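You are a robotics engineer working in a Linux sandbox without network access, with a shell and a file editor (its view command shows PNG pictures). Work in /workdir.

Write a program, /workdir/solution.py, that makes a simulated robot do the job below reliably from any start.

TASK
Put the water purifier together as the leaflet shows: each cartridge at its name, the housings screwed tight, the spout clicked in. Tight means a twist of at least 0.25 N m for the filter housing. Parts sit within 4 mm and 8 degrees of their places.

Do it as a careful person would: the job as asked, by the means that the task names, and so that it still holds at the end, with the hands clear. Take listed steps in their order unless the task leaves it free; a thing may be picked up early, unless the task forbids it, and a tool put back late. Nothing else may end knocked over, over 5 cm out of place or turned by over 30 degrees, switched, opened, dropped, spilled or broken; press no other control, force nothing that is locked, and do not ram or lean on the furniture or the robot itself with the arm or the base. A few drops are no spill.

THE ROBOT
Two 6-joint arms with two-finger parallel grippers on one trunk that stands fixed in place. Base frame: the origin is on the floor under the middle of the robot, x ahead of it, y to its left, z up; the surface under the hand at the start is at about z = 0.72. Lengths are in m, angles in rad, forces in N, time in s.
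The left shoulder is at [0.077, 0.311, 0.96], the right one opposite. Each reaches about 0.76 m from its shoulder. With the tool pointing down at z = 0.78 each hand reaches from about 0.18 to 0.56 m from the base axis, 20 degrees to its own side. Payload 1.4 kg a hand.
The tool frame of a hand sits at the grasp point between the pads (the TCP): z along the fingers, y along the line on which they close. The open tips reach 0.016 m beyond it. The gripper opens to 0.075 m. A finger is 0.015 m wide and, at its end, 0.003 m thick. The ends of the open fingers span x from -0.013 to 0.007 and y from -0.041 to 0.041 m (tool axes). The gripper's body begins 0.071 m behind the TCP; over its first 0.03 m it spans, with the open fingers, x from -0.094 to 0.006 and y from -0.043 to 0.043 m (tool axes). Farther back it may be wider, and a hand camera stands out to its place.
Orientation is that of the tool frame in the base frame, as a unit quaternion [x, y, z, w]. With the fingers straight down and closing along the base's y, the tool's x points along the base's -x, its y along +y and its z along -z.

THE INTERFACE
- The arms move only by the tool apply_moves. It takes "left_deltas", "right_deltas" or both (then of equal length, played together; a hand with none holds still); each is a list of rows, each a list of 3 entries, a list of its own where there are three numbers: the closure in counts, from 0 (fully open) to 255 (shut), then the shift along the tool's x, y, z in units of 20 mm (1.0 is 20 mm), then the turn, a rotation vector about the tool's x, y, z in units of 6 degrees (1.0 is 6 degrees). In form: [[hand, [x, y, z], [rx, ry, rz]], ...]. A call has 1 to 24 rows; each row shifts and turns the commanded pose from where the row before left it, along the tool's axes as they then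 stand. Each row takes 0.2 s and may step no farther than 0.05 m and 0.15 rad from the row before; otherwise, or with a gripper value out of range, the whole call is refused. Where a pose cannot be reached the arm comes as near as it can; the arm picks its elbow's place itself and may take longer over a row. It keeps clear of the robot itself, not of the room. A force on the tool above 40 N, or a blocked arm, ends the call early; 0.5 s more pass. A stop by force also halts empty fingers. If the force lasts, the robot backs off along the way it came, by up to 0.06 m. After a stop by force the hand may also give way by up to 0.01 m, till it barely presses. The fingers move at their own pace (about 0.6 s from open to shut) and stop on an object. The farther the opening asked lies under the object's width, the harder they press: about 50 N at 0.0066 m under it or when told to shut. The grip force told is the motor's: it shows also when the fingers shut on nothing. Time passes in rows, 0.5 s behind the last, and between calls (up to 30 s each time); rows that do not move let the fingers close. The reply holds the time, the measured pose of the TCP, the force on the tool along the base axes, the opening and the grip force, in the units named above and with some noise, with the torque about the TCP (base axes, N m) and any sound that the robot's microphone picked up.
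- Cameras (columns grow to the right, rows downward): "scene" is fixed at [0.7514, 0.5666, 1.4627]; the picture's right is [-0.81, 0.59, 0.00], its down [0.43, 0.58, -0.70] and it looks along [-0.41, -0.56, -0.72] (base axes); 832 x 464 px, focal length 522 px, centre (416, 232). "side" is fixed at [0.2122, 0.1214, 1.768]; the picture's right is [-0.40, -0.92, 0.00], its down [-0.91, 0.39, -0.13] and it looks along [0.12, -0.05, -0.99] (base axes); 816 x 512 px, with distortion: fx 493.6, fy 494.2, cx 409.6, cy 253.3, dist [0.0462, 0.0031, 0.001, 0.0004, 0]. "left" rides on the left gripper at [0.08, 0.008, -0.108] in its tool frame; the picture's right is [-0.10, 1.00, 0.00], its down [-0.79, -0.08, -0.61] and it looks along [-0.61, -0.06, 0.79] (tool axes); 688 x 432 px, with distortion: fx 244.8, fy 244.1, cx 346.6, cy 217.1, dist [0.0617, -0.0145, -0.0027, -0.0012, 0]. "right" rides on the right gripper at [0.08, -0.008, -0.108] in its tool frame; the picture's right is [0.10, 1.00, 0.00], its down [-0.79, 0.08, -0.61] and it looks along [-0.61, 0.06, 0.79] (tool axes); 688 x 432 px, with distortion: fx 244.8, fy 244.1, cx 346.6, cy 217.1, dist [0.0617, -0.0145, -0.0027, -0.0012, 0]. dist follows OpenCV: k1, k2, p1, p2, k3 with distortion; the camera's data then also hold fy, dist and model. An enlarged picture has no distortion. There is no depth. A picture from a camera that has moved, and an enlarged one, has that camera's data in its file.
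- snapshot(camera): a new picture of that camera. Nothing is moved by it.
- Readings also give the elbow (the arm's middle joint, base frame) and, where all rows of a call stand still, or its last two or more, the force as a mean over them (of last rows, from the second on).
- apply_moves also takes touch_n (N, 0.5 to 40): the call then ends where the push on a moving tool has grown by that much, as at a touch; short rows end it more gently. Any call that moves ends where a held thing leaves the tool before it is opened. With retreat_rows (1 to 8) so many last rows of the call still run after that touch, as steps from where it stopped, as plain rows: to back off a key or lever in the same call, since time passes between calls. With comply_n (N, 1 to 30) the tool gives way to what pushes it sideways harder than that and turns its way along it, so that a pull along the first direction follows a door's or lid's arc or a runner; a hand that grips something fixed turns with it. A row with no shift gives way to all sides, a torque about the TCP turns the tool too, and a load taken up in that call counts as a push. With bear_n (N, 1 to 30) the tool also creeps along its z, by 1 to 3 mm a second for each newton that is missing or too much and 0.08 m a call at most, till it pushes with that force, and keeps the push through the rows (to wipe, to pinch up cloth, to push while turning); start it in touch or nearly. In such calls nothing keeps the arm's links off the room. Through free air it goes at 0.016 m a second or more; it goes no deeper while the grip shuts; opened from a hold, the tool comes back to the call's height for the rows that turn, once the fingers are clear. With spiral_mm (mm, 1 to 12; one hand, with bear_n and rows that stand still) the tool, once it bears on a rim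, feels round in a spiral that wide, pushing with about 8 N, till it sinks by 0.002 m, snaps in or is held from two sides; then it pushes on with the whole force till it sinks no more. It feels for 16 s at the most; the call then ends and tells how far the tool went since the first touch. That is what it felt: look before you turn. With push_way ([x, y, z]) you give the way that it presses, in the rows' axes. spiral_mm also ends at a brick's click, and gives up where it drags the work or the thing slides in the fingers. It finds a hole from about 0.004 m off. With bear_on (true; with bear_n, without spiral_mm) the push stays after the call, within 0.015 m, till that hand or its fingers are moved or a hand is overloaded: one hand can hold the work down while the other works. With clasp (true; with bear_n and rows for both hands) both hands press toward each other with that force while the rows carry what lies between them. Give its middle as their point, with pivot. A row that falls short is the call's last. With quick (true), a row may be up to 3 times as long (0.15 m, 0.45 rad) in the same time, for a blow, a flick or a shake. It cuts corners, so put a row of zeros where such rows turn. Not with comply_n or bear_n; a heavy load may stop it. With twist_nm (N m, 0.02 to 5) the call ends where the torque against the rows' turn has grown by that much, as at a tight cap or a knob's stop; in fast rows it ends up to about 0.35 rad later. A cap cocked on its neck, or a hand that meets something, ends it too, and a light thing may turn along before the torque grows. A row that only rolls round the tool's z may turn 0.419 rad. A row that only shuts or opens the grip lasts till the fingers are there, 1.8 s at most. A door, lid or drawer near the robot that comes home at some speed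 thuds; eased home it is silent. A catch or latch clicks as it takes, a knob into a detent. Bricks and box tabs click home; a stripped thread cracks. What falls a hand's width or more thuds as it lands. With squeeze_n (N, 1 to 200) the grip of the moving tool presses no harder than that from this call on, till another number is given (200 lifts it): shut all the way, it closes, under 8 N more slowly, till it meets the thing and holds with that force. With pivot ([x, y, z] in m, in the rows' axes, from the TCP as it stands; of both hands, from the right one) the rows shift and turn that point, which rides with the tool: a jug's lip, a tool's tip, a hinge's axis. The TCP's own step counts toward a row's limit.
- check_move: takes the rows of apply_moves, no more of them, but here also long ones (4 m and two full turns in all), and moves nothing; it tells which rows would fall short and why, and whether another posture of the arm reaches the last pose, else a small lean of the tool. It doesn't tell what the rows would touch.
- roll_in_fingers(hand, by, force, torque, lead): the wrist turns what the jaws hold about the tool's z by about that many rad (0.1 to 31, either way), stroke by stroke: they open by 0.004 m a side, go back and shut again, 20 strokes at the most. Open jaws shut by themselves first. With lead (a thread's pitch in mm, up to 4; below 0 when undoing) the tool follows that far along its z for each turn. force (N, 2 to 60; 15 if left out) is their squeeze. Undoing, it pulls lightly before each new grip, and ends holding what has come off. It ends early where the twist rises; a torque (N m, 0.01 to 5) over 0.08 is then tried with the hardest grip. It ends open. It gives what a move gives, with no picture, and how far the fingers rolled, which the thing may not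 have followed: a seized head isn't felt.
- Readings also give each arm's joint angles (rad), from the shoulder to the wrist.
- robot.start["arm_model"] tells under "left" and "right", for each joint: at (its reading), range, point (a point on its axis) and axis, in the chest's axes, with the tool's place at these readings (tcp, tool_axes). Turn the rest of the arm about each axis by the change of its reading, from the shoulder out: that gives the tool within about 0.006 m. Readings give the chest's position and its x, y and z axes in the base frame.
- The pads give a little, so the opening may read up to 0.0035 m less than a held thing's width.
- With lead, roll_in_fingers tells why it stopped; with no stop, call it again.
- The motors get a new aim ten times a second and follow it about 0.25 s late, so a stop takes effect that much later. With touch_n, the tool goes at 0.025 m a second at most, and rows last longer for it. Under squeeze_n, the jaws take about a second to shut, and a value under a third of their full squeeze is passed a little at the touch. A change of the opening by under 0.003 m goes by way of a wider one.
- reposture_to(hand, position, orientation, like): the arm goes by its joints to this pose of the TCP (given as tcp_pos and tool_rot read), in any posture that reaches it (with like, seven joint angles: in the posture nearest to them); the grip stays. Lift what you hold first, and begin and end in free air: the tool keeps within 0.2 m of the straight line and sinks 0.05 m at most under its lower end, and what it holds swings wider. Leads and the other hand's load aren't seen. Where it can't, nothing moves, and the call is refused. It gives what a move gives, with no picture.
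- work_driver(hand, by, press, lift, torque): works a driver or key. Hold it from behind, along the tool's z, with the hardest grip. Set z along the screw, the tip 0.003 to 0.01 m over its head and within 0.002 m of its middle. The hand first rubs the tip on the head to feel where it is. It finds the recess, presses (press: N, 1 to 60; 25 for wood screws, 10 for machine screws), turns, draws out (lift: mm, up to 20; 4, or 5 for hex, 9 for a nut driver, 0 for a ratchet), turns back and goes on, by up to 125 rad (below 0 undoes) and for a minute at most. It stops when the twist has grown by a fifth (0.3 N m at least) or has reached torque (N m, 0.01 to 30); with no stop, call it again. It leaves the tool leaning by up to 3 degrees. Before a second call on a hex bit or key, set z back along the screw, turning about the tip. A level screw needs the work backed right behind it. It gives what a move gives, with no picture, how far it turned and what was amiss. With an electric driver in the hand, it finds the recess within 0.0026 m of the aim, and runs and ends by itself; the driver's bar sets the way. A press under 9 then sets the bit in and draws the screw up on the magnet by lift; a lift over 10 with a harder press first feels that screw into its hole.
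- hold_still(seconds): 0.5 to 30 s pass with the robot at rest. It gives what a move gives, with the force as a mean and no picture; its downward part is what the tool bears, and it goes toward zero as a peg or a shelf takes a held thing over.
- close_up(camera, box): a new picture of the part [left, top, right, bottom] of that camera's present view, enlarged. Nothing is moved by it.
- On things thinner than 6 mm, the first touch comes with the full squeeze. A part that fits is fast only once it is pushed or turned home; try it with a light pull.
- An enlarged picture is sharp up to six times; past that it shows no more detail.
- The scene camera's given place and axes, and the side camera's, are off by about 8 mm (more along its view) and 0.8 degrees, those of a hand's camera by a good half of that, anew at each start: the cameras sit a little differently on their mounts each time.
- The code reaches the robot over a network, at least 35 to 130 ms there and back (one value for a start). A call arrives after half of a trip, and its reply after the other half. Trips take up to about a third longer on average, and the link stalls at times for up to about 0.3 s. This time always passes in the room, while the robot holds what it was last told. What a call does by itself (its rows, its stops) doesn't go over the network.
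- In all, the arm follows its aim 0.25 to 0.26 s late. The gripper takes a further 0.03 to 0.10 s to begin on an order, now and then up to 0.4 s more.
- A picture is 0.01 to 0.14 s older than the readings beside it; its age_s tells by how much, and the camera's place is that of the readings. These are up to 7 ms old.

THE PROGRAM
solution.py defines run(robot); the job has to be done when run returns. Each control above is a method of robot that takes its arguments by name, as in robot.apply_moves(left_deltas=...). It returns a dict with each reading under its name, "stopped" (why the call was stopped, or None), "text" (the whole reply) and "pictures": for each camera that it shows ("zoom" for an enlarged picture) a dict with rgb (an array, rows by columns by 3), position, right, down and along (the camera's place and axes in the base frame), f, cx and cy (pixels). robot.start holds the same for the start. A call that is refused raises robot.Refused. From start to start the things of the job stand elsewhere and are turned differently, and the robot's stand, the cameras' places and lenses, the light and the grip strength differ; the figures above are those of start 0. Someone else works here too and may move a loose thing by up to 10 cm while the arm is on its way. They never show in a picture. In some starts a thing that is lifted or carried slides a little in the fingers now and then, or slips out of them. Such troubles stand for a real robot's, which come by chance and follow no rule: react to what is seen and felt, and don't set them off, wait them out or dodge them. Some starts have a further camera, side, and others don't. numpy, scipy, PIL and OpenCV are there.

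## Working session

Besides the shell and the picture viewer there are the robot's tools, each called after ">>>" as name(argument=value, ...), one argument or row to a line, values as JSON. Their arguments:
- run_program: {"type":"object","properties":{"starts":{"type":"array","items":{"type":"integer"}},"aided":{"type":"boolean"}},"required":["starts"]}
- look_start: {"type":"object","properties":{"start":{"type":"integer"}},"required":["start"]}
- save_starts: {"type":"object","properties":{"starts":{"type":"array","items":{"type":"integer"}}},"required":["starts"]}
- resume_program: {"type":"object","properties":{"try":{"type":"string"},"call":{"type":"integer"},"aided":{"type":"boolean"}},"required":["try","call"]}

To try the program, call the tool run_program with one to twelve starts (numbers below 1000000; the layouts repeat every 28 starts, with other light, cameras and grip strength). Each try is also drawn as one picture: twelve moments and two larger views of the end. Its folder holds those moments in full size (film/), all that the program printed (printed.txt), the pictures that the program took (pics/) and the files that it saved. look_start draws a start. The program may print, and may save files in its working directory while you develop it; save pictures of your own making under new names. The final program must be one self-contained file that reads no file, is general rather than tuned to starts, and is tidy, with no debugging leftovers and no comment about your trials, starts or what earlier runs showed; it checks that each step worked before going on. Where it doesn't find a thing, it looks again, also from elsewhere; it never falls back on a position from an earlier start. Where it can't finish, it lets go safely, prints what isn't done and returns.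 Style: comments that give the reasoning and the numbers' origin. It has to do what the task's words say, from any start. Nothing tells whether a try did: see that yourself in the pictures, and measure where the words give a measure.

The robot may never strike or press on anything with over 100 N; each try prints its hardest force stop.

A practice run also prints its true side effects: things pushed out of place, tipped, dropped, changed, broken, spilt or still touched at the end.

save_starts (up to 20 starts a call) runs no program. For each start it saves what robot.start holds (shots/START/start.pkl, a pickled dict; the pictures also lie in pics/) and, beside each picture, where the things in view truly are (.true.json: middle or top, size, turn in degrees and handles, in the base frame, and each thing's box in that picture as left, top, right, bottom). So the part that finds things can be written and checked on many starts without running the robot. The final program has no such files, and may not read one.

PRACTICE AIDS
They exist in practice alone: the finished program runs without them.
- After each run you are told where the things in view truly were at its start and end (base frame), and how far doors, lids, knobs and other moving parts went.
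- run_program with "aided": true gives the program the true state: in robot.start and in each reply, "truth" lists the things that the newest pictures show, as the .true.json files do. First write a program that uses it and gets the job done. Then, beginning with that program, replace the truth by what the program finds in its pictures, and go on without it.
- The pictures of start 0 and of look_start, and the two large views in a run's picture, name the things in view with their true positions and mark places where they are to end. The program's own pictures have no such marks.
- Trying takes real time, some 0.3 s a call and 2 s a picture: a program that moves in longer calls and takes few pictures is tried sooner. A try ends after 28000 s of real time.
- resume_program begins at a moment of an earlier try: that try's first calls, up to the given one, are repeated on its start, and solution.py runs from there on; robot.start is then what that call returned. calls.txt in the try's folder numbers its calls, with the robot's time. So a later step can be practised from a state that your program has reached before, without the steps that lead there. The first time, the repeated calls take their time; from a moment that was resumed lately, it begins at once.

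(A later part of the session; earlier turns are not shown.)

```bash
cd /workdir; wc -l src/*.py; cat src/88_fit.py src/89_turn.py
```

```text
   122 src/00_head.py
   289 src/10_arm.py
   376 src/20_shapes.py
   200 src/30_view.py
   166 src/40_map.py
   168 src/50_find.py
    99 src/60_room.py
    89 src/70_parts.py
   172 src/80_eyes.py
   104 src/82_hands.py
   196 src/84_survey.py
   143 src/86_plan.py
   166 src/87_carry.py
   165 src/88_fit.py
   148 src/89_turn.py
    88 src/90_job.py
  2691 total


# ---------------------------------------------------------------- fitting the parts

# Heights of the fitted parts' feet over the table, from fits to pictures. A housing comes to rest
# on the start of its thread and goes down 7 mm in three turns.
RING_SEAT, CARTRIDGE_SEAT, PLUG_SEAT, SPOUT_SEAT = 0.03, 0.031, 0.1195, 0.032
THREAD_START, HOUSING_SEAT = 0.042, 0.035


def at_height(seat, height):
    return pose(seat[:3, :3], [*seat[:2, 3], height])


class Fitter(Porter):
    """Puts parts on and into the base. Seats and entries are poses on the thing that takes the part."""

    def align(self, arm, part, anchor, entry, height, tolerance, top):
        """Hold the part this high over an entry of the anchor. Each picture shows both, up to top
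        over the part's foot, so the arm's own errors drop out."""
        for _ in range(8):
            place = self.where(anchor) @ entry
            self.settle(arm, self.over(part, place, height), part.in_hand[:3, 3], Z, 0.7 * tolerance)
            seen = self.look(arm, about_place(place, 0.034, -0.005, height + top), [part, anchor])
            if anchor not in seen and not self.look(arm, None, [anchor]):
                raise Trouble(f"the {anchor.name} is not where it was")
            off = self.offset(part, self.where(anchor) @ entry)
            note("ALIGN", part.name, off * 1e3, np.degrees(self.where(part)[:2, 2]), len(seen))
            if length(off[:2]) < tolerance and abs(off[2] - height) < 0.0022:
                return
        if length(off[:2]) > 2 * tolerance + 0.0005:
            raise Trouble(f"the {part.name} does not come to rest over its place")

    def push(self, arm, part, place, depth, **options):
        """Aim the held part this far below a pose; returns how deep it got. The joints are soft
        (0.35 N a mm), so a part that meets a rim is pressed with a few newtons only."""
        self.glide(arm, self.over(part, place, -depth), 0.003, **options)
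        note("PUSH", part.name, depth, self.offset(part, place) * 1e3, np.array(arm.reading("wrist_force")))
        return -self.offset(part, place)[2]

    def insert(self, arm, part, anchor, entry, depth, tolerance, top):
        """Push the held part home, depth below the entry. The camera is least sure of how far away
        the part is, so after it has met the rim twice, try a little nearer and farther."""
        for aside in (0, 0, 0.0012, -0.0012, 0.0024, -0.0024):
            towards = unit(self.tool(arm)[:3, 0] * [1, 1, 0])
            aim = shifted(entry, aside * towards @ self.where(anchor)[:3, :3])
            self.align(arm, part, anchor, aim, 0.003, tolerance, top)
            place = self.where(anchor) @ aim
            if self.push(arm, part, place, 0.008) > 0.004:
                for force in (None, -4 * Z):
                    if self.push(arm, part, place, depth + 0.001, force=force) > depth - 0.0025:
                        return
            self.glide(arm, self.over(part, place, 0.004), 0.004)
        raise Trouble(f"the {part.name} does not go in")

    def find_at(self, part, seat, arm=None):
        """Look for a part at a seat: with this arm where it is, then from above until the part is
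        seen to sit there. Its mark tells what was found."""
        views, part.mark = [], None
        while len(views) < 3 and not (part.mark and self.sits(part, seat)):
            points = corners(part.shape, self.base.mark.pose @ seat, 0.015)
            view = self.picture(arm, points) if arm and not views else self.peer(points, views)
            views.append(view)
            if self.observe(view, self.base):
                self.chart.solve()
            place = self.base.mark.pose @ seat
            if part.mark:
                self.observe(view, part)
            else:
                share, mark, fits = self.examine([view], part, part.rivals(place) if part.shape is RING else [place])
                if share > part.shape.plain - 0.06 - 0.04 * len(views):
                    part.mark = mark
                    self.chart.add(view, mark, fits[0][1])
            self.chart.solve()
            view.forget()

    def release(self, arm, part, seat):
        self.let_go(arm, part, self.base.mark.pose @ seat)
        self.find_at(part, seat, arm)

    def sits(self, part, seat):
        """The task allows 4 mm and 8 degrees. A plug has up to 2.8 mm of play, with its cartridge's."""
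        off = inverse(self.base.mark.pose @ seat) @ part.mark.pose
        note("SITS", part.name, off[:3, 3] * 1e3, np.degrees(off[:2, 2]))
        return length(off[:2, 3]) < (0.0035 if part.shape is PLUG else 0.0025) and abs(off[2, 3]) < 0.0025 and off[2, 2] > 0.9976

    def put_ring(self, rings, seat):
        """The ring has 0.6 mm of play and wedges when pushed, so it is let fall from just over the rim."""
        rim = at_height(seat, BASE.neck_top)
        arm, part = self.fetch(rings, [(0, shifted(rim, Z * 0.002))], 0.025)
        self.align(arm, part, self.base, rim, 0.003, 0.0003, 0.012)
        self.release(arm, part, seat)

    def put_cartridge(self, cartridges, seat):
        arm, part = self.fetch(cartridges, [(0, seat)], 0.04)
        self.insert(arm, part, self.base, at_height(seat, BASE.peg_top), BASE.peg_top - CARTRIDGE_SEAT, 0.0006, 0.04)
        arm.relax()
        self.release(arm, part, seat)

    def put_plug(self, plugs, seat):
        """The plug is aimed at the cartridge's own top, which has 1.4 mm of play on the base."""
        arm, part = self.fetch(plugs, [(0, seat)], 0.03)
        host = min(self.cartridges, key=lambda one: length((one.seat - seat)[:2, 3]))
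        host.mark = resting(host.shape, self.where(host), 0.002, 0.0003)
        try:
            top = host.shape.height
            self.insert(arm, part, host, pose(at=Z * top), CARTRIDGE_SEAT + top - PLUG_SEAT, 0.0004, 0.03)
            host.seat = inverse(self.base.mark.pose) @ host.mark.pose
        finally:
            host.mark = None
        arm.relax()
        self.release(arm, part, seat)

    def put_housing(self, housings, seat):
        """First over the plug, where there is 5 mm of play, then exactly over the neck."""
        rim, above = at_height(seat, BASE.neck_top), PLUG_SEAT + PLUG.height + 0.011
        arm, part = self.fetch(housings, [(0, at_height(seat, 0.04))], above - 0.04)
        self.settle(arm, self.over(part, self.base.mark.pose @ rim, above - BASE.neck_top), part.in_hand[:3, 3], Z, 0.001)
        self.check_held(arm, part)
        self.settle(arm, self.over(part, self.base.mark.pose @ rim, above - BASE.neck_top), part.in_hand[:3, 3], Z, 0.001)
        for height in (0.07, 0.012):
            if self.push(arm, part, self.base.mark.pose @ rim, -height) < -height - 0.008:
                raise Trouble("the housing does not go over its cartridge")
        self.align(arm, part, self.base, rim, 0.004, 0.0008, 0.14)
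        self.push(arm, part, self.base.mark.pose @ rim, 0.01)
        arm.relax()
        self.release(arm, part, seat)

    def put_spout(self, spouts, seat):
        """It swivels in its socket, so it may go in turned if the hand cannot hold it square."""
        seats = [(abs(yaw), seat @ pose(about_z(yaw))) for yaw in np.radians(np.arange(-180, 180, 15))]
        arm, part = self.fetch(spouts, seats, 0.04)
        self.link.heard = ""
        self.insert(arm, part, self.base, at_height(seat, BASE.socket_top), BASE.socket_top - SPOUT_SEAT, 0.0005, 0.1)
        place = self.base.mark.pose @ seat
        # With no snap heard, push harder, and then try it with a light pull.
        for force in (4, 10):
            if "snap" not in self.link.heard:
                self.push(arm, part, place, 0.001, force=-force * Z)
        if "snap" not in self.link.heard and self.push(arm, part, place, -0.009) < -0.004:
            raise Trouble("the spout does not click in")
        arm.relax()
        self.release(arm, part, seat @ pose(about_z(self.yaw_on_base(part))))

    def yaw_on_base(self, part):
        return heading((inverse(self.base.mark.pose) @ self.where(part))[:3, 0])

    def install(self, parts, seat, put):
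        """Have one of these like parts put at the seat, and see it there."""
        lost = [part for part in self.missing() if part in parts]
        if lost:
            # It may have slipped into its place, where a survey does not look.
            self.find_at(lost[0], seat)
        for attempt in range(5):
            loose = [part for part in parts if part.mark or part.holder]
            # A part that is in the hand, or amiss at the seat, has to be dealt with first.
            first = [part for part in loose if part.holder or length(self.offset(part, self.base.mark.pose @ seat)[:2]) < 0.04][:1]
            if first and first[0].mark and self.sits(first[0], seat):
                first[0].seat, first[0].mark = seat @ pose(about_z(self.yaw_on_base(first[0]))), None
                return
            if not first and (attempt or not loose):
                raise Trouble(f"the {parts[0].name} is not to be seen")
            if attempt < 4:
                put(first or loose, seat)
        raise Trouble(f"the {parts[0].name} does not sit right")


# ---------------------------------------------------------------- turning fitted parts

STEP = math.radians(10)


class Orbit:
    """The way of a hand round the axis of a fitted part, by one hold; spin 0 is the part's seat."""

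    def __init__(self, job, arm, part, hold):
        self.job, self.arm, self.part, self.hold, self.spin = job, arm, part, hold, None
        self.seat = part.seat

    def tool(self, spin):
        return self.job.base.mark.pose @ self.seat @ pose(about_z(spin)) @ self.hold

    def enter(self, spin):
        """Bring the open hand round the part."""
        job, self.spin = self.job, spin
        way = job.come_near(self.arm, self.part, self.tool(spin), 0.013)
        before = job.base.mark.pose
        if not job.look(self.arm, None, [job.base]) or length(job.offset(job.base, before)) > 0.012:
            raise Trouble("the base is not where it was")
        job.close_in(self.arm, self.tool(spin), way)

    def go(self, spin, pace, **options):
        spins = np.linspace(self.spin, spin, 2 + int(abs(spin - self.spin) / STEP))[1:]
        try:
            self.job.glide(self.arm, self.tool(spins), pace, **options)
        finally:
            self.spin = spin + difference(self.job.tool(self.arm), self.tool(spin))[2]

    def close(self, squeeze):
        if not self.job.close_on(self.arm, self.part, squeeze):
            raise Trouble(f"the fingers missed the {self.part.name}")

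    def open(self):
        self.arm.relax()
        self.arm.set_opening(self.part.grip.width + 0.013)


class Turner(Fitter):
    """Screws the housings down and swivels the spout."""

    def longest_stroke(self, part):
        """The orbit that needs the fewest strokes with the least strain: its highest and lowest spin,
        and the spin at which the hand comes and goes."""
        for self.brush in (0, 0.004):
            holding, coming, _ = self.table(part, self.where(part), SPINS, (0,), 0.013)
            choices = []
            for arm, hold, spin in zip(*np.nonzero(np.isfinite(coming))):
                costs = np.roll(holding[arm, hold], -spin)
                ahead, behind = (np.append(side < 2, False).argmin() for side in (costs[1:], costs[:0:-1]))
                strain = np.append(costs[:ahead + 1], costs[len(costs) - behind:]).mean() + part.grip.costs[hold]
                choices.append((12 / (ahead + behind + 0.01) + strain + abs(part.grip.leans[hold]) + 0.1 * coming[arm, hold, spin],
                                arm, hold, STEP * (spin + np.array([ahead, -behind, 0]))))
            if choices and min(choices)[0] < 12:
                cost, arm, hold, spins = min(choices)
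                note("ORBIT", self.arms[arm].name, math.degrees(part.grip.leans[hold]), part.grip.costs[hold], np.degrees(spins), cost)
                return Orbit(self, self.arms[arm], part, part.grip.holds[hold]), *spins
        raise Trouble("no hand can turn the housing")

    def twist(self, arm):
        return arm.reading("torque")[2]

    def stroke(self, orbit, end):
        """Turn clockwise, bearing down lightly, to the end or until it gets stiff. Returns whether it did.

        A squeeze of 30 N lets the pads slip at about 0.55 N m, before the base spins on the table.
        """
        part, spin, stiff = orbit.part, orbit.spin, False
        orbit.close(30)
        while spin > end + 0.03 and not stiff:
            # The thread has three turns; near their end the twist is felt after each short step.
            step = min(np.clip((2.9 - part.turns) * 2 * math.pi, 0.2, 1.35), spin - end)
            spin, part.turns = spin - step, part.turns + step / (2 * math.pi)
            orbit.go(spin, 0.02, force=-3 * Z, rest=1)
            note("turn", math.degrees(orbit.spin), np.array(orbit.arm.reading("torque")), np.array(orbit.arm.reading("wrist_force")), orbit.arm.opening)
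            # A free housing reads up to 0.16 N m.
            stiff = self.twist(orbit.arm) > 0.28
        orbit.open()
        return stiff

    def is_tight(self, orbit):
        """Whether the housing stands 0.38 N m, half as much again as is asked. The joints' friction
        shows in the torque, so the same turn is first made with open fingers."""
        orbit.go(orbit.spin - 0.08, 0.006)
        idle, start = self.twist(orbit.arm), orbit.spin
        orbit.close(45)
        for angle in (0.04, 0.06, 0.08, 0.1, 0.12, 0.14):
            orbit.go(start - angle, 0.006)
            tight = self.twist(orbit.arm) - idle > 0.38
            note("TIGHT?", angle, math.degrees(orbit.spin - start), idle, np.array(orbit.arm.reading("torque")), orbit.arm.opening)
            if tight:
                break
        orbit.open()
        return tight

    def tighten(self, seat):
        part = min(self.housings, key=lambda one: np.inf if one.seat is None else length((one.seat - seat)[:2, 3]))
        orbit, start, end, door = self.longest_stroke(part)
        orbit.enter(door)
        stiff, tight, most = False, False, part.turns + 4.2
        while not tight and part.turns < most:
            orbit.go(start, 0.02)
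            tight = (stiff or part.turns > 3.25) and self.is_tight(orbit)
            if not tight:
                self.look(orbit.arm, None, [self.base])
                stiff = self.stroke(orbit, end)
                note("STROKE", part.turns * 360, stiff)
        orbit.go(door, 0.02)
        self.back_off(orbit.arm, part)
        if not tight:
            raise Trouble("the housing does not get tight")
        part.seat = at_height(part.seat, HOUSING_SEAT)
        self.find_at(part, part.seat, orbit.arm)
        down, part.mark = part.mark and self.sits(part, part.seat), None
        if not down:
            raise Trouble("the housing is tight but not down on its seal")

    def swivel(self, seat):
        """Turn the spout until its arch points to the labels, within half of the 8 degrees allowed."""
        part = self.spout
        for _ in range(6):
            yaw = self.yaw_on_base(part)
            note("SPOUT YAW", math.degrees(yaw))
            if abs(yaw) < math.radians(4):
                return
            spins = np.linspace(0, -yaw, 2 + int(abs(yaw) / STEP))
            holding, coming, _ = self.table(part, self.where(part), pose(about_z(spins)), (0,), 0.013)
            costs = np.maximum.accumulate(holding, 2) + coming[..., :1] + coming + 8 * abs(spins + yaw)
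            arm, hold, last = np.unravel_index(costs[..., 1:].argmin(), costs[..., 1:].shape)
            if costs[arm, hold, last + 1] == np.inf:
                break
            orbit = Orbit(self, self.arms[arm], part, part.grip.holds[hold])
            note("SWIVEL", orbit.arm.name, hold, np.degrees(spins[last + 1]))
            orbit.enter(0)
            orbit.close(part.grip.squeeze)
            orbit.go(spins[last + 1], 0.008)
            part.seat = part.seat @ pose(about_z(orbit.spin))
            orbit.open()
            self.back_off(orbit.arm, part)
            self.find_at(part, part.seat, orbit.arm)
            if not part.mark or not self.sits(part, seat):
                raise Trouble("the spout is not in its socket")
            part.seat, part.mark = seat @ pose(about_z(self.yaw_on_base(part))), None
        raise Trouble("the spout cannot be turned to the front")
```

```bash
cd /workdir; cat exp/peck.py; cat exp/full.py; cat exp/guard.txt; cat tools/mk.sh
```

```text
class Cap(BaseException): pass
def guarded(robot,body,wall=3600,troubles=6):
    import traceback
    robot=Rec(robot); J=Job(Link(robot)); P=Job.persist; C=Link.call
    def persist(s,step,*a):
        try: return P(s,step,*a)
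        finally: robot.save()
    def call(s,name,**k):
        if _tm.time()-robot.t0>wall or sum(' TROUBLE ' in t for t in _NOTES)>troubles: raise Cap()
        return C(s,name,**k)
    Job.persist=persist; Link.call=call
    try: body(J)
    except Cap: note('CAP'); print('CAP')
    except Exception: note('CRASH',traceback.format_exc()); print(traceback.format_exc())
    finally: robot.save(); print('time',J.link.readings['time_s'],'calls',len(robot.log),_NOTES[-1],'cpu',round(_tm.process_time()))

def align2(self, arm, part, anchor, entry, height, tolerance, top, dip):
    for _ in range(6):
        place = self.where(anchor) @ entry
        way = arm.fall(part.in_hand[:3, 3]) if dip else -Z
        way = way / -way[2]
        self.settle(arm, self.over(part, shifted(place, -way * height)), part.in_hand[:3, 3], unit(way), 0.7 * tolerance)
        seen = self.look(arm, about_place(place, 0.034, -0.005, height + top), [part, anchor])
        off = self.offset(part, self.where(anchor) @ entry); off[:2] += way[:2] * off[2]
        note("ALIGN", part.name, off * 1e3, np.degrees(self.where(part)[:2, 2]), len(seen))
        if length(off[:2]) < tolerance and abs(off[2] - height) < 0.0022:
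            break
    return way, off
def cycle(self, arm, part, entry, mode):
    aside = np.zeros(3); anchor=self.base; n0=len(self.link.robot.log)
    for k in range(4):
        height = 0.014 if mode==3 else 0.003
        way, off = align2(self, arm, part, anchor, shifted(entry, aside @ self.where(anchor)[:3,:3]), height, 0.0006, 0.1, mode==1)
        rim = shifted(self.where(anchor) @ entry, aside)
        if mode==1:
            arm.dip((off[2]+0.004) / -arm.fall(part.in_hand[:3, 3])[2]); note('DIP', self.offset(part, rim)*1e3)
        got = self.push(arm, part, at_height(self.where(part), rim[2,3]), 0.012) if mode!=3 else None
        if mode==3:
            self.glide(arm, shifted(self.tool(arm), -Z*(off[2]+0.012)), 0.006); got=-self.offset(part, rim)[2]; note('PUSH3', self.offset(part, rim)*1e3)
        arm.relax()
        self.look(arm, about_place(rim, 0.034, -0.005, 0.1), [part, anchor])
        miss = self.offset(part, self.where(anchor) @ entry)
        sight = self.where(part)[:3,3] - (self.tool(arm) @ self.chart.on_hand(self.lenses[arm]))[:3,3]
        true = miss - sight * miss[2] / sight[2]
        radial = unit((self.where(part)[:3,3]-shoulder(arm.side))*[1,1,0]); R=np.array([radial,cross(Z,radial),Z])
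        note('RESULT', mode, k, got > 0.0075, 'got', got*1e3, 'seen', R@miss*1e3, 'true', R@true*1e3, 'aligned', R@off*1e3, 'aside', R@aside*1e3, 'sight', R@sight/-sight[2], 'calls', len(self.link.robot.log)-n0)
        if got > 0.0075:
            self.push(arm, part, at_height(self.where(part), rim[2,3]), -0.03); return
        aside = aside - true / (1.2 + 0.4 * k) - way * 0.7 * (miss[2] - aside[2])
        self.push(arm, part, at_height(self.where(part), rim[2,3]), -height-0.001)
    self.push(arm, part, at_height(self.where(part), rim[2,3]), -0.03)
def peck(J):
    J.persist(J.survey); seat=upright(*BASE.socket,SPOUT_SEAT)
    seats = [(abs(yaw), seat @ pose(about_z(yaw))) for yaw in np.radians(np.arange(-180, 180, 15))]
    arm, part = J.fetch([J.spout], seats, 0.04); note('Q',arm.q)
    for k in range(30):
        cycle(J, arm, part, at_height(seat, BASE.socket_top), (1,0,3)[k%3]); J.link.robot.save()
def run(robot): guarded(robot,peck,1300,3)
class Cap(BaseException): pass
def guarded(robot,body,wall=3600,troubles=6):
    import traceback
    robot=Rec(robot); J=Job(Link(robot)); P=Job.persist; C=Link.call
    def persist(s,step,*a):
        try: return P(s,step,*a)
        finally: robot.save()
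    def call(s,name,**k):
        if _tm.time()-robot.t0>wall or sum(' TROUBLE ' in t for t in _NOTES)>troubles: raise Cap()
        return C(s,name,**k)
    Job.persist=persist; Link.call=call
    try: body(J)
    except Cap: note('CAP'); print('CAP')
    except Exception: note('CRASH',traceback.format_exc()); print(traceback.format_exc())
    finally: robot.save(); print('time',J.link.readings['time_s'],'calls',len(robot.log),_NOTES[-1],'cpu',round(_tm.process_time()))
def run(robot): guarded(robot,Job.work)
class Cap(BaseException): pass
def guarded(robot,body,wall=3600,troubles=6):
    import traceback
    robot=Rec(robot); J=Job(Link(robot)); P=Job.persist; C=Link.call
    def persist(s,step,*a):
        try: return P(s,step,*a)
        finally: robot.save()
    def call(s,name,**k):
        if _tm.time()-robot.t0>wall or sum(' TROUBLE ' in t for t in _NOTES)>troubles: raise Cap()
        return C(s,name,**k)
    Job.persist=persist; Link.call=call
    try: body(J)
    except Cap: note('CAP'); print('CAP')
    except Exception: note('CRASH',traceback.format_exc()); print(traceback.format_exc())
    finally: robot.save(); print('time',J.link.readings['time_s'],'calls',len(robot.log),_NOTES[-1],'cpu',round(_tm.process_time()))
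#!/bin/sh
cd /workdir; cat src/*.py tools/harness.py exp/$1.py > solution.py; python3 -m py_compile solution.py
```

```bash
cd /workdir; cat src/00_head.py src/10_arm.py
```

```text
"""Put the water purifier together: seal rings, cartridges, end plugs, housings, spout."""
import collections
import contextlib
import copy
import functools
import heapq
import itertools
import math

import cv2
import numpy as np

X, Y, Z = np.eye(3)
TABLE = 0.72


class Trouble(Exception):
    """A step did not work out; the text says which."""


# ---------------------------------------------------------------- geometry
# A pose is a 4 x 4 matrix; most helpers also take stacks of them. Lengths are in m, angles in rad.

def turn(vector):
    return cv2.Rodrigues(np.asarray(vector, float))[0]


def turn_vector(rot):
    sine = np.array([rot[2, 1] - rot[1, 2], rot[0, 2] - rot[2, 0], rot[1, 0] - rot[0, 1]]) / 2
    size, cosine = length(sine), (rot[0, 0] + rot[1, 1] + rot[2, 2] - 1) / 2
    if size < 1e-6:
        return sine if cosine > 0 else cv2.Rodrigues(np.array(rot[:3, :3]))[0].ravel()
    return sine * math.atan2(size, cosine) / size


def about(axis, angle):
    first, second = (axis + 1) % 3, (axis + 2) % 3
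    rot = np.zeros(np.shape(angle) + (3, 3))
    rot[..., axis, axis] = 1
    rot[..., first, first] = rot[..., second, second] = np.cos(angle)
    rot[..., second, first] = np.sin(angle)
    rot[..., first, second] = -rot[..., second, first]
    return rot


about_x, about_y, about_z = (functools.partial(about, axis) for axis in range(3))


def pose(rot=np.eye(3), at=(0, 0, 0)):
    out = np.zeros(np.broadcast_shapes(rot.shape[:-2], np.shape(at)[:-1]) + (4, 4))
    out[..., :3, :3], out[..., :3, 3], out[..., 3, 3] = rot, at, 1
    return out


def upright(x, y, z, yaw=0.0):
    return pose(about_z(yaw), [x, y, z])


def inverse(frame):
    rot = frame[..., :3, :3].swapaxes(-1, -2)
    return pose(rot, -(rot @ frame[..., :3, 3:])[..., 0])


def carry(frame, points):
    points, shift = np.asarray(points, float), frame[..., :3, 3]
    if frame.ndim > 2 and points.ndim > 1:
        shift = shift[..., None, :]
    return points @ frame[..., :3, :3].swapaxes(-1, -2) + shift


def shifted(frame, by):
    return pose(frame[..., :3, :3], frame[..., :3, 3] + by)


def about_axis(point, frame, angles):
    """The frame turned about the upright line through a point."""
    return pose(at=point) @ pose(about_z(angles)) @ shifted(frame, -point)


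def nudged(frame, step):
    """The frame turned about its own origin by step[:3] and shifted by step[3:]."""
    return pose(turn(step[:3]) @ frame[:3, :3], frame[:3, 3] + step[3:])


def difference(a, b):
    """The step that takes b to a."""
    return np.concatenate([turn_vector(a[:3, :3] @ b[:3, :3].T), a[:3, 3] - b[:3, 3]])


def length(vector):
    return math.sqrt(vector @ vector)


def unit(vectors):
    vectors = np.asarray(vectors, float)
    return vectors / (np.linalg.norm(vectors, axis=-1, keepdims=True) + 1e-12)


def cross(a, b):
    """Cross product along the last axis; much faster than numpy's on small arrays."""
    return a[..., [1, 2, 0]] * b[..., [2, 0, 1]] - a[..., [2, 0, 1]] * b[..., [1, 2, 0]]


def heading(vector):
    return math.atan2(vector[1], vector[0])


def wrapped(angle):
    return (angle + math.pi) % (2 * math.pi) - math.pi


def swing(start, end):
    """The smallest rotation that takes one unit vector to another."""
    axis = cross(start, end)
    return turn(unit(axis) * math.atan2(length(axis), start @ end))


def hand_axes(yaw, tilt=0.0):
    """Fingers down, then tilted towards the heading yaw; the camera is on the side behind them."""
    return about_z(yaw) @ about_y(np.negative(tilt)) @ np.diag([-1.0, 1.0, -1.0])


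# ---------------------------------------------------------------- the arms
# Link lengths and joint ranges are those of robot.start["arm_model"]. The joints are: swing,
# shoulder, elbow, wrist pitch, wrist yaw, roll (the third of the seven readings is a dummy).

SIDE = {"left": 1, "right": -1}
LOW = np.array([-2.583, -1.536, 0.035, -1.536, 0.035, -2.059])
HIGH = np.array([3.019, 2.059, 3.054, 1.536, 3.107, 2.059])
UPPER_ARM, FOREARM, WRIST_LINK = 0.264, np.array([0.245, 0, 0.06]), 0.074
WRIST_TO_TCP = np.array([0.044, 0, 0.1663])
TOOL_AT_REST = about_y(math.pi / 2)
# A joint acts as a spring (N m/rad, from its lag under a known load) with dry friction: it comes
# to rest about this far (rad) behind its aim, and farther for each N m that it bears.
STIFFNESS = np.array([80.0, 80, 80, 10, 10, 10])
FRICTION_LAG = np.array([0.006, 0.0075, 0.0065, 0.017, 0.016, 0.014])
LOAD_LAG = np.array([0, 0.0023, 0.0023, 0.008, 0, 0])
FULL_OPENING = 0.075


def shoulder(side):
    return np.array([0.06, 0.3 * side, 0.96])


def forward(side, q):
    """Tool pose, and a point on and the direction of each joint's axis."""
    q = np.moveaxis(q, -1, 0)
    swung, pitch = about_z(-side * q[0]), q[1] + q[2] - math.pi / 2
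    top = shoulder(side) + 0.02 * swung[..., 0]
    elbow = top + (swung @ about_y(q[1]))[..., 2] * UPPER_ARM
    cuff = elbow + swung @ about_y(pitch) @ FOREARM
    bent = swung @ about_y(pitch + q[3])
    wrist = cuff + WRIST_LINK * bent[..., 0]
    turned = bent @ about_z(side * (q[4] - math.pi / 2))
    rot = turned @ about_x(-side * q[5]) @ TOOL_AT_REST
    across = swung[..., 1]
    return (pose(rot, wrist + rot @ WRIST_TO_TCP),
            np.stack([top - 0.02 * swung[..., 0], top, elbow, cuff, wrist, wrist], -2),
            np.stack([-side * swung[..., 2], across, across, across, side * bent[..., 2], -side * turned[..., 0]], -2))


def backward(side, tool):
    """Joint angles for a tool pose with the elbow up; a pose too far away gives a straight elbow."""
    x, y, z = np.moveaxis(carry(tool, -WRIST_TO_TCP) - shoulder(side), -1, 0)
    swung = np.arctan2(y, x)
    local = about_z(-swung) @ tool[..., :3, :3] @ TOOL_AT_REST.T
    yaw = np.arcsin(np.clip(local[..., 1, 0], -1, 1))
    pitch, roll = np.arctan2(-local[..., 2, 0], local[..., 0, 0]), np.arctan2(-local[..., 1, 2], local[..., 1, 1])
    out, up = np.hypot(x, y) - 0.02 - WRIST_LINK * np.cos(pitch), z + WRIST_LINK * np.sin(pitch)
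    fore = length(FOREARM)
    bend = np.arccos(np.clip((out * out + up * up - UPPER_ARM ** 2 - fore ** 2) / (2 * UPPER_ARM * fore), -1, 1))
    lift = np.arctan2(out, up) - np.arctan2(fore * np.sin(bend), UPPER_ARM + fore * np.cos(bend))
    elbow = bend + math.atan2(FOREARM[2], FOREARM[0])
    return np.stack([-side * swung, lift, elbow, pitch - lift - elbow + math.pi / 2,
                     math.pi / 2 + side * yaw, -side * roll], -1)


def jacobian(side, q, point=None):
    """Turn (rows 0 to 2) and shift (rows 3 to 5) of a point on the tool for each joint."""
    tool, origins, axes = forward(side, q)
    point = tool[:3, 3] if point is None else point
    return np.vstack([axes.T, cross(axes, point - origins).T])


def gravity_torque(side, q):
    """From rough link masses (kg); what is fitted to it makes up for their error."""
    tool, origins, axes = forward(side, q)
    centres = np.concatenate([(origins[..., 1:5, :] + origins[..., 2:6, :]) / 2, carry(tool, [[-0.04, 0, -0.11]])], -2)
    masses = np.array([1.2, 1.0, 0.45, 0.4, 0.6]) * (np.arange(1, 6) >= np.arange(6)[:, None])
    levers = masses @ centres - masses.sum(1)[:, None] * origins
    return (cross(levers, -9.81 * Z) * axes).sum(-1)


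def leeway(q):
    """Distance (rad) to the nearest joint limit; a nearly straight elbow counts as one."""
    return np.minimum(np.minimum(q - LOW, HIGH - q).min(-1), q[..., 2] - 0.45)


class Arm:
    """Moves one arm by joint angles, leading each joint by its friction lag."""

    def __init__(self, link, name):
        self.link, self.name, self.side = link, name, SIDE[name]
        self.closure = 0
        self.aim = self.q
        self.lag_up, self.lag_down = FRICTION_LAG.copy(), -FRICTION_LAG
        self.pulse_boost = np.zeros((2, 6))
        link.arms.append(self)

    def reading(self, what):
        return self.link.readings[self.name + "_" + what]

    @property
    def opening(self):
        return self.reading("opening")

    @property
    def q(self):
        """The joint readings have three decimals, the TCP four: refine the one by the other."""
        q = np.delete(self.reading("joint angles"), 2)
        shift = jacobian(self.side, q)[3:]
        error = self.reading("tcp_pos") - forward(self.side, q)[0][:3, 3]
        return q + shift.T @ np.linalg.solve(shift @ shift.T + 0.03 * np.eye(3), error)

    def slack(self):
        """Offset of the aim at which friction holds a joint equally well both ways."""
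        return (self.lag_up + self.lag_down) / 2

    def load_lag(self, q):
        return LOAD_LAG * np.abs(gravity_torque(self.side, q))

    def friction(self, q):
        """How far the aim must lie from that offset for the joints to slide."""
        return (self.lag_up - self.lag_down) / 2 + self.load_lag(q)

    def rows(self, aims):
        rows, here = [], forward(self.side, self.aim)[0]
        for aim in aims:
            there = forward(self.side, aim)[0]
            step = inverse(here) @ there
            rows.append([self.closure, (step[:3, 3] / 0.02).tolist(), (turn_vector(step) / math.radians(6)).tolist()])
            here = there
        return rows

    def stride(self, a, b):
        step = difference(forward(self.side, a)[0], forward(self.side, b)[0])
        return length(step[3:]), length(step[:3])

    def lead(self, path, pace, force=None):
        """Aims, one a row, that take the joints along the path and make the tool exert the force."""
        here = self.q
        dense = []
        for a, b in zip([here] + list(path), path):
            far, turned = self.stride(a, b)
            count = max(1, math.ceil(max(far / pace, turned / min(0.12, 5 * pace), np.abs(b - a).max() / 0.2)))
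            dense += [a + (b - a) * (k + 1) / count for k in range(count)]
        if pace > 0.01:
            # Ease out, so that inertia does not carry the joints past their usual lag.
            before = dense[-2] if len(dense) > 1 else here
            dense[-1:] = [before + (dense[-1] - before) * share for share in (0.55, 0.85, 1)]
        way = np.clip((self.aim - here - self.slack()) / self.friction(here), -0.5, 0.5)
        aims, last = [], self.aim
        for k, q in enumerate(dense):
            ahead = dense[min(k + 3, len(dense) - 1)] - (dense[k - 1] if k else here)
            way = np.where(np.abs(ahead) > 0.0015, np.sign(ahead), way)
            aim = q + self.slack() + way * self.friction(q)
            if force is not None:
                aim = aim + jacobian(self.side, q)[3:].T @ force / STIFFNESS
            aims += self.ramp(last, aim)
            last = aims[-1]
        return aims

    def ramp(self, start, aim):
        """Aims from start to aim that keep within the 0.05 m and 0.15 rad of a row."""
        aim = np.clip(aim, LOW + 0.005, HIGH - 0.005)
        for count in itertools.count(1):
            aims = [start + (aim - start) * (k + 1) / count for k in range(count)]
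            if all(far < 0.049 and turned < 0.147 for far, turned in map(self.stride, [start] + aims, aims)):
                return aims

    def follow(self, path, pace=0.036, force=None, rest=2, **options):
        """Go through a list of joint vectors, at most pace (m) a row."""
        start = self.q
        aims = self.lead(path, pace, force)
        self.link.play({self: aims + aims[-1:] * rest}, **options)
        if force is None and rest:
            self.learn_lag(path[-1] - (path[-2] if len(path) > 1 else start))

    def learn_lag(self, last_step):
        """Friction differs between arms, so follow the lag of joints that have just slid."""
        q = self.q
        for known, way in ((self.lag_up, 1), (self.lag_down, -1)):
            lag = self.aim - q - way * self.load_lag(q)
            slid = (way * last_step > 0.02) & (np.abs(lag - known) < 0.012)
            known[slid] += 0.3 * (lag - known)[slid]

    def settle(self, goal, point, way, tolerance, tries):
        """Bring a point in the tool frame onto the line along way on which the joints goal have it.

        Under a steady aim a joint breaks loose with a jump of 5 to 10 mrad, some mm at the tool. A
        pulse of one row moves it by as little as 1 mrad and leaves no tension behind. The wrist
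        answers pulses most evenly and the elbow least, so as few joints as will do are moved.
        """
        along, goal, extra = np.outer(way, way), goal.copy(), np.zeros(6)
        for _ in range(tries):
            q = self.q
            effect = jacobian(self.side, q, carry(forward(self.side, q)[0], point))

            def near(step):
                turned, error = np.split(effect @ (goal - q - step), 2)
                return length(turned) < 0.035 and abs(error @ way) < 0.002 and length(error - along @ error) < tolerance

            if near(0):
                return
            steps = []
            for joints, wanted in (([3, 4], np.eye(3) - along), ([1, 3, 4], np.eye(3))):
                levers, step = wanted @ effect[3:, joints], np.zeros(6)
                step[joints] = np.linalg.solve(levers.T @ levers + 0.001 * np.eye(len(joints)), levers.T @ effect[3:] @ (goal - q))
                steps.append(step)
            step = next(filter(near, steps), np.where(np.abs(goal - q) > 0.003, goal - q, 0))
            step[np.abs(step) < min(0.001, np.abs(step).max() / 2)] = 0
            if np.abs(step).max() > 0.02:
                self.follow([q + step + extra * (step != 0)])
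                extra = np.clip(extra + 0.6 * (q + step - self.q) * (np.abs(step) > 0.01), -0.02, 0.02)
            else:
                self.pulse(np.clip(step, -0.01, 0.01))
                if not step[0]:
                    # The swing joint's motor drifts within its backlash while the arm stays.
                    goal[0] += self.q[0] - q[0]

    def fall(self, point):
        """The way that a point in the tool frame goes for each rad that the shoulder alone sinks."""
        return jacobian(self.side, self.q, carry(forward(self.side, self.q)[0], point))[3:, 1]

    def dip(self, angle):
        """Let the shoulder alone sink."""
        q = self.q
        rest, push = q + self.slack(), np.eye(6)[1] * self.friction(q)
        self.link.play({self: [rest + push + np.eye(6)[1] * angle * share for share in (0.3, 0.6, 0.8, 1, 1, 1)]})

    def pulse(self, step):
        q, way = self.q, np.sign(step)
        half, which = self.friction(q), ((way > 0).astype(int), np.arange(6))
        size = half * (1.55 + self.pulse_boost[which]) + 1.7 * np.abs(step)
        rest = q + self.slack()
        self.link.play({self: [rest + way * size, rest + 0.5 * step]}, quick=True)
        short = (np.abs(step) - way * (self.q - q)) * np.abs(way)
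        self.pulse_boost[which] = np.clip(self.pulse_boost[which] + np.clip(short / half, -0.25, 0.25), -0.4, 1.0)

    def relax(self):
        """Take the tension out of the joints without moving them."""
        self.link.play({self: self.ramp(self.aim, self.q + self.slack())})

    def ask_opening(self, opening):
        """The fingers go to this opening during the next move."""
        self.closure = int(round(255 * (1 - min(opening, FULL_OPENING) / FULL_OPENING)))

    def set_opening(self, opening, squeeze=200):
        self.ask_opening(opening)
        self.link.play({self: [self.aim] * 2}, squeeze_n=squeeze)

    def resync(self):
        """Rows are relative, so the aim drifts, and a stop resets it; reposture_to sets it absolutely."""
        q = self.q
        tool = forward(self.side, q)[0]
        vector = turn_vector(tool)
        angle = length(vector)
        with contextlib.suppress(Trouble):
            self.link.call("reposture_to", hand=self.name, position=tool[:3, 3].tolist(),
                           orientation=[*(unit(vector) * math.sin(angle / 2)), math.cos(angle / 2)],
                           like=np.insert(q, 2, 0).tolist())
            self.aim = q


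class Stopped(Trouble):
    """A move ended before its last row."""


class Link:
    """The connection to the robot and its newest readings."""

    def __init__(self, robot):
        self.robot, self.readings, self.heard, self.arms = robot, robot.start, "", []

    def call(self, name, **arguments):
        try:
            reply = getattr(self.robot, name)(**arguments)
        except self.robot.Refused as refusal:
            raise Trouble(f"the robot refused {name}: {refusal}") from refusal
        if "time_s" in reply:
            self.readings = reply
        self.heard += str(reply.get("heard") or "")
        return reply

    def play(self, aims, **options):
        """Play a list of aims for one arm or for both."""
        count = max(map(len, aims.values()))
        aims = {arm: own + own[-1:] * (count - len(own)) for arm, own in aims.items()}
        for first in range(0, count, 24):
            part = {arm: own[first:first + 24] for arm, own in aims.items()}
            reply = self.call("apply_moves", **{arm.name + "_deltas": arm.rows(own) for arm, own in part.items()},
                              **options)
            for arm, own in part.items():
                arm.aim = own[-1]
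            if reply["stopped"] or "out of reach" in reply["text"]:
                for arm in self.arms:
                    arm.aim = arm.q
                    arm.resync()
                raise Stopped(reply["stopped"] or "a pose was out of reach")
```

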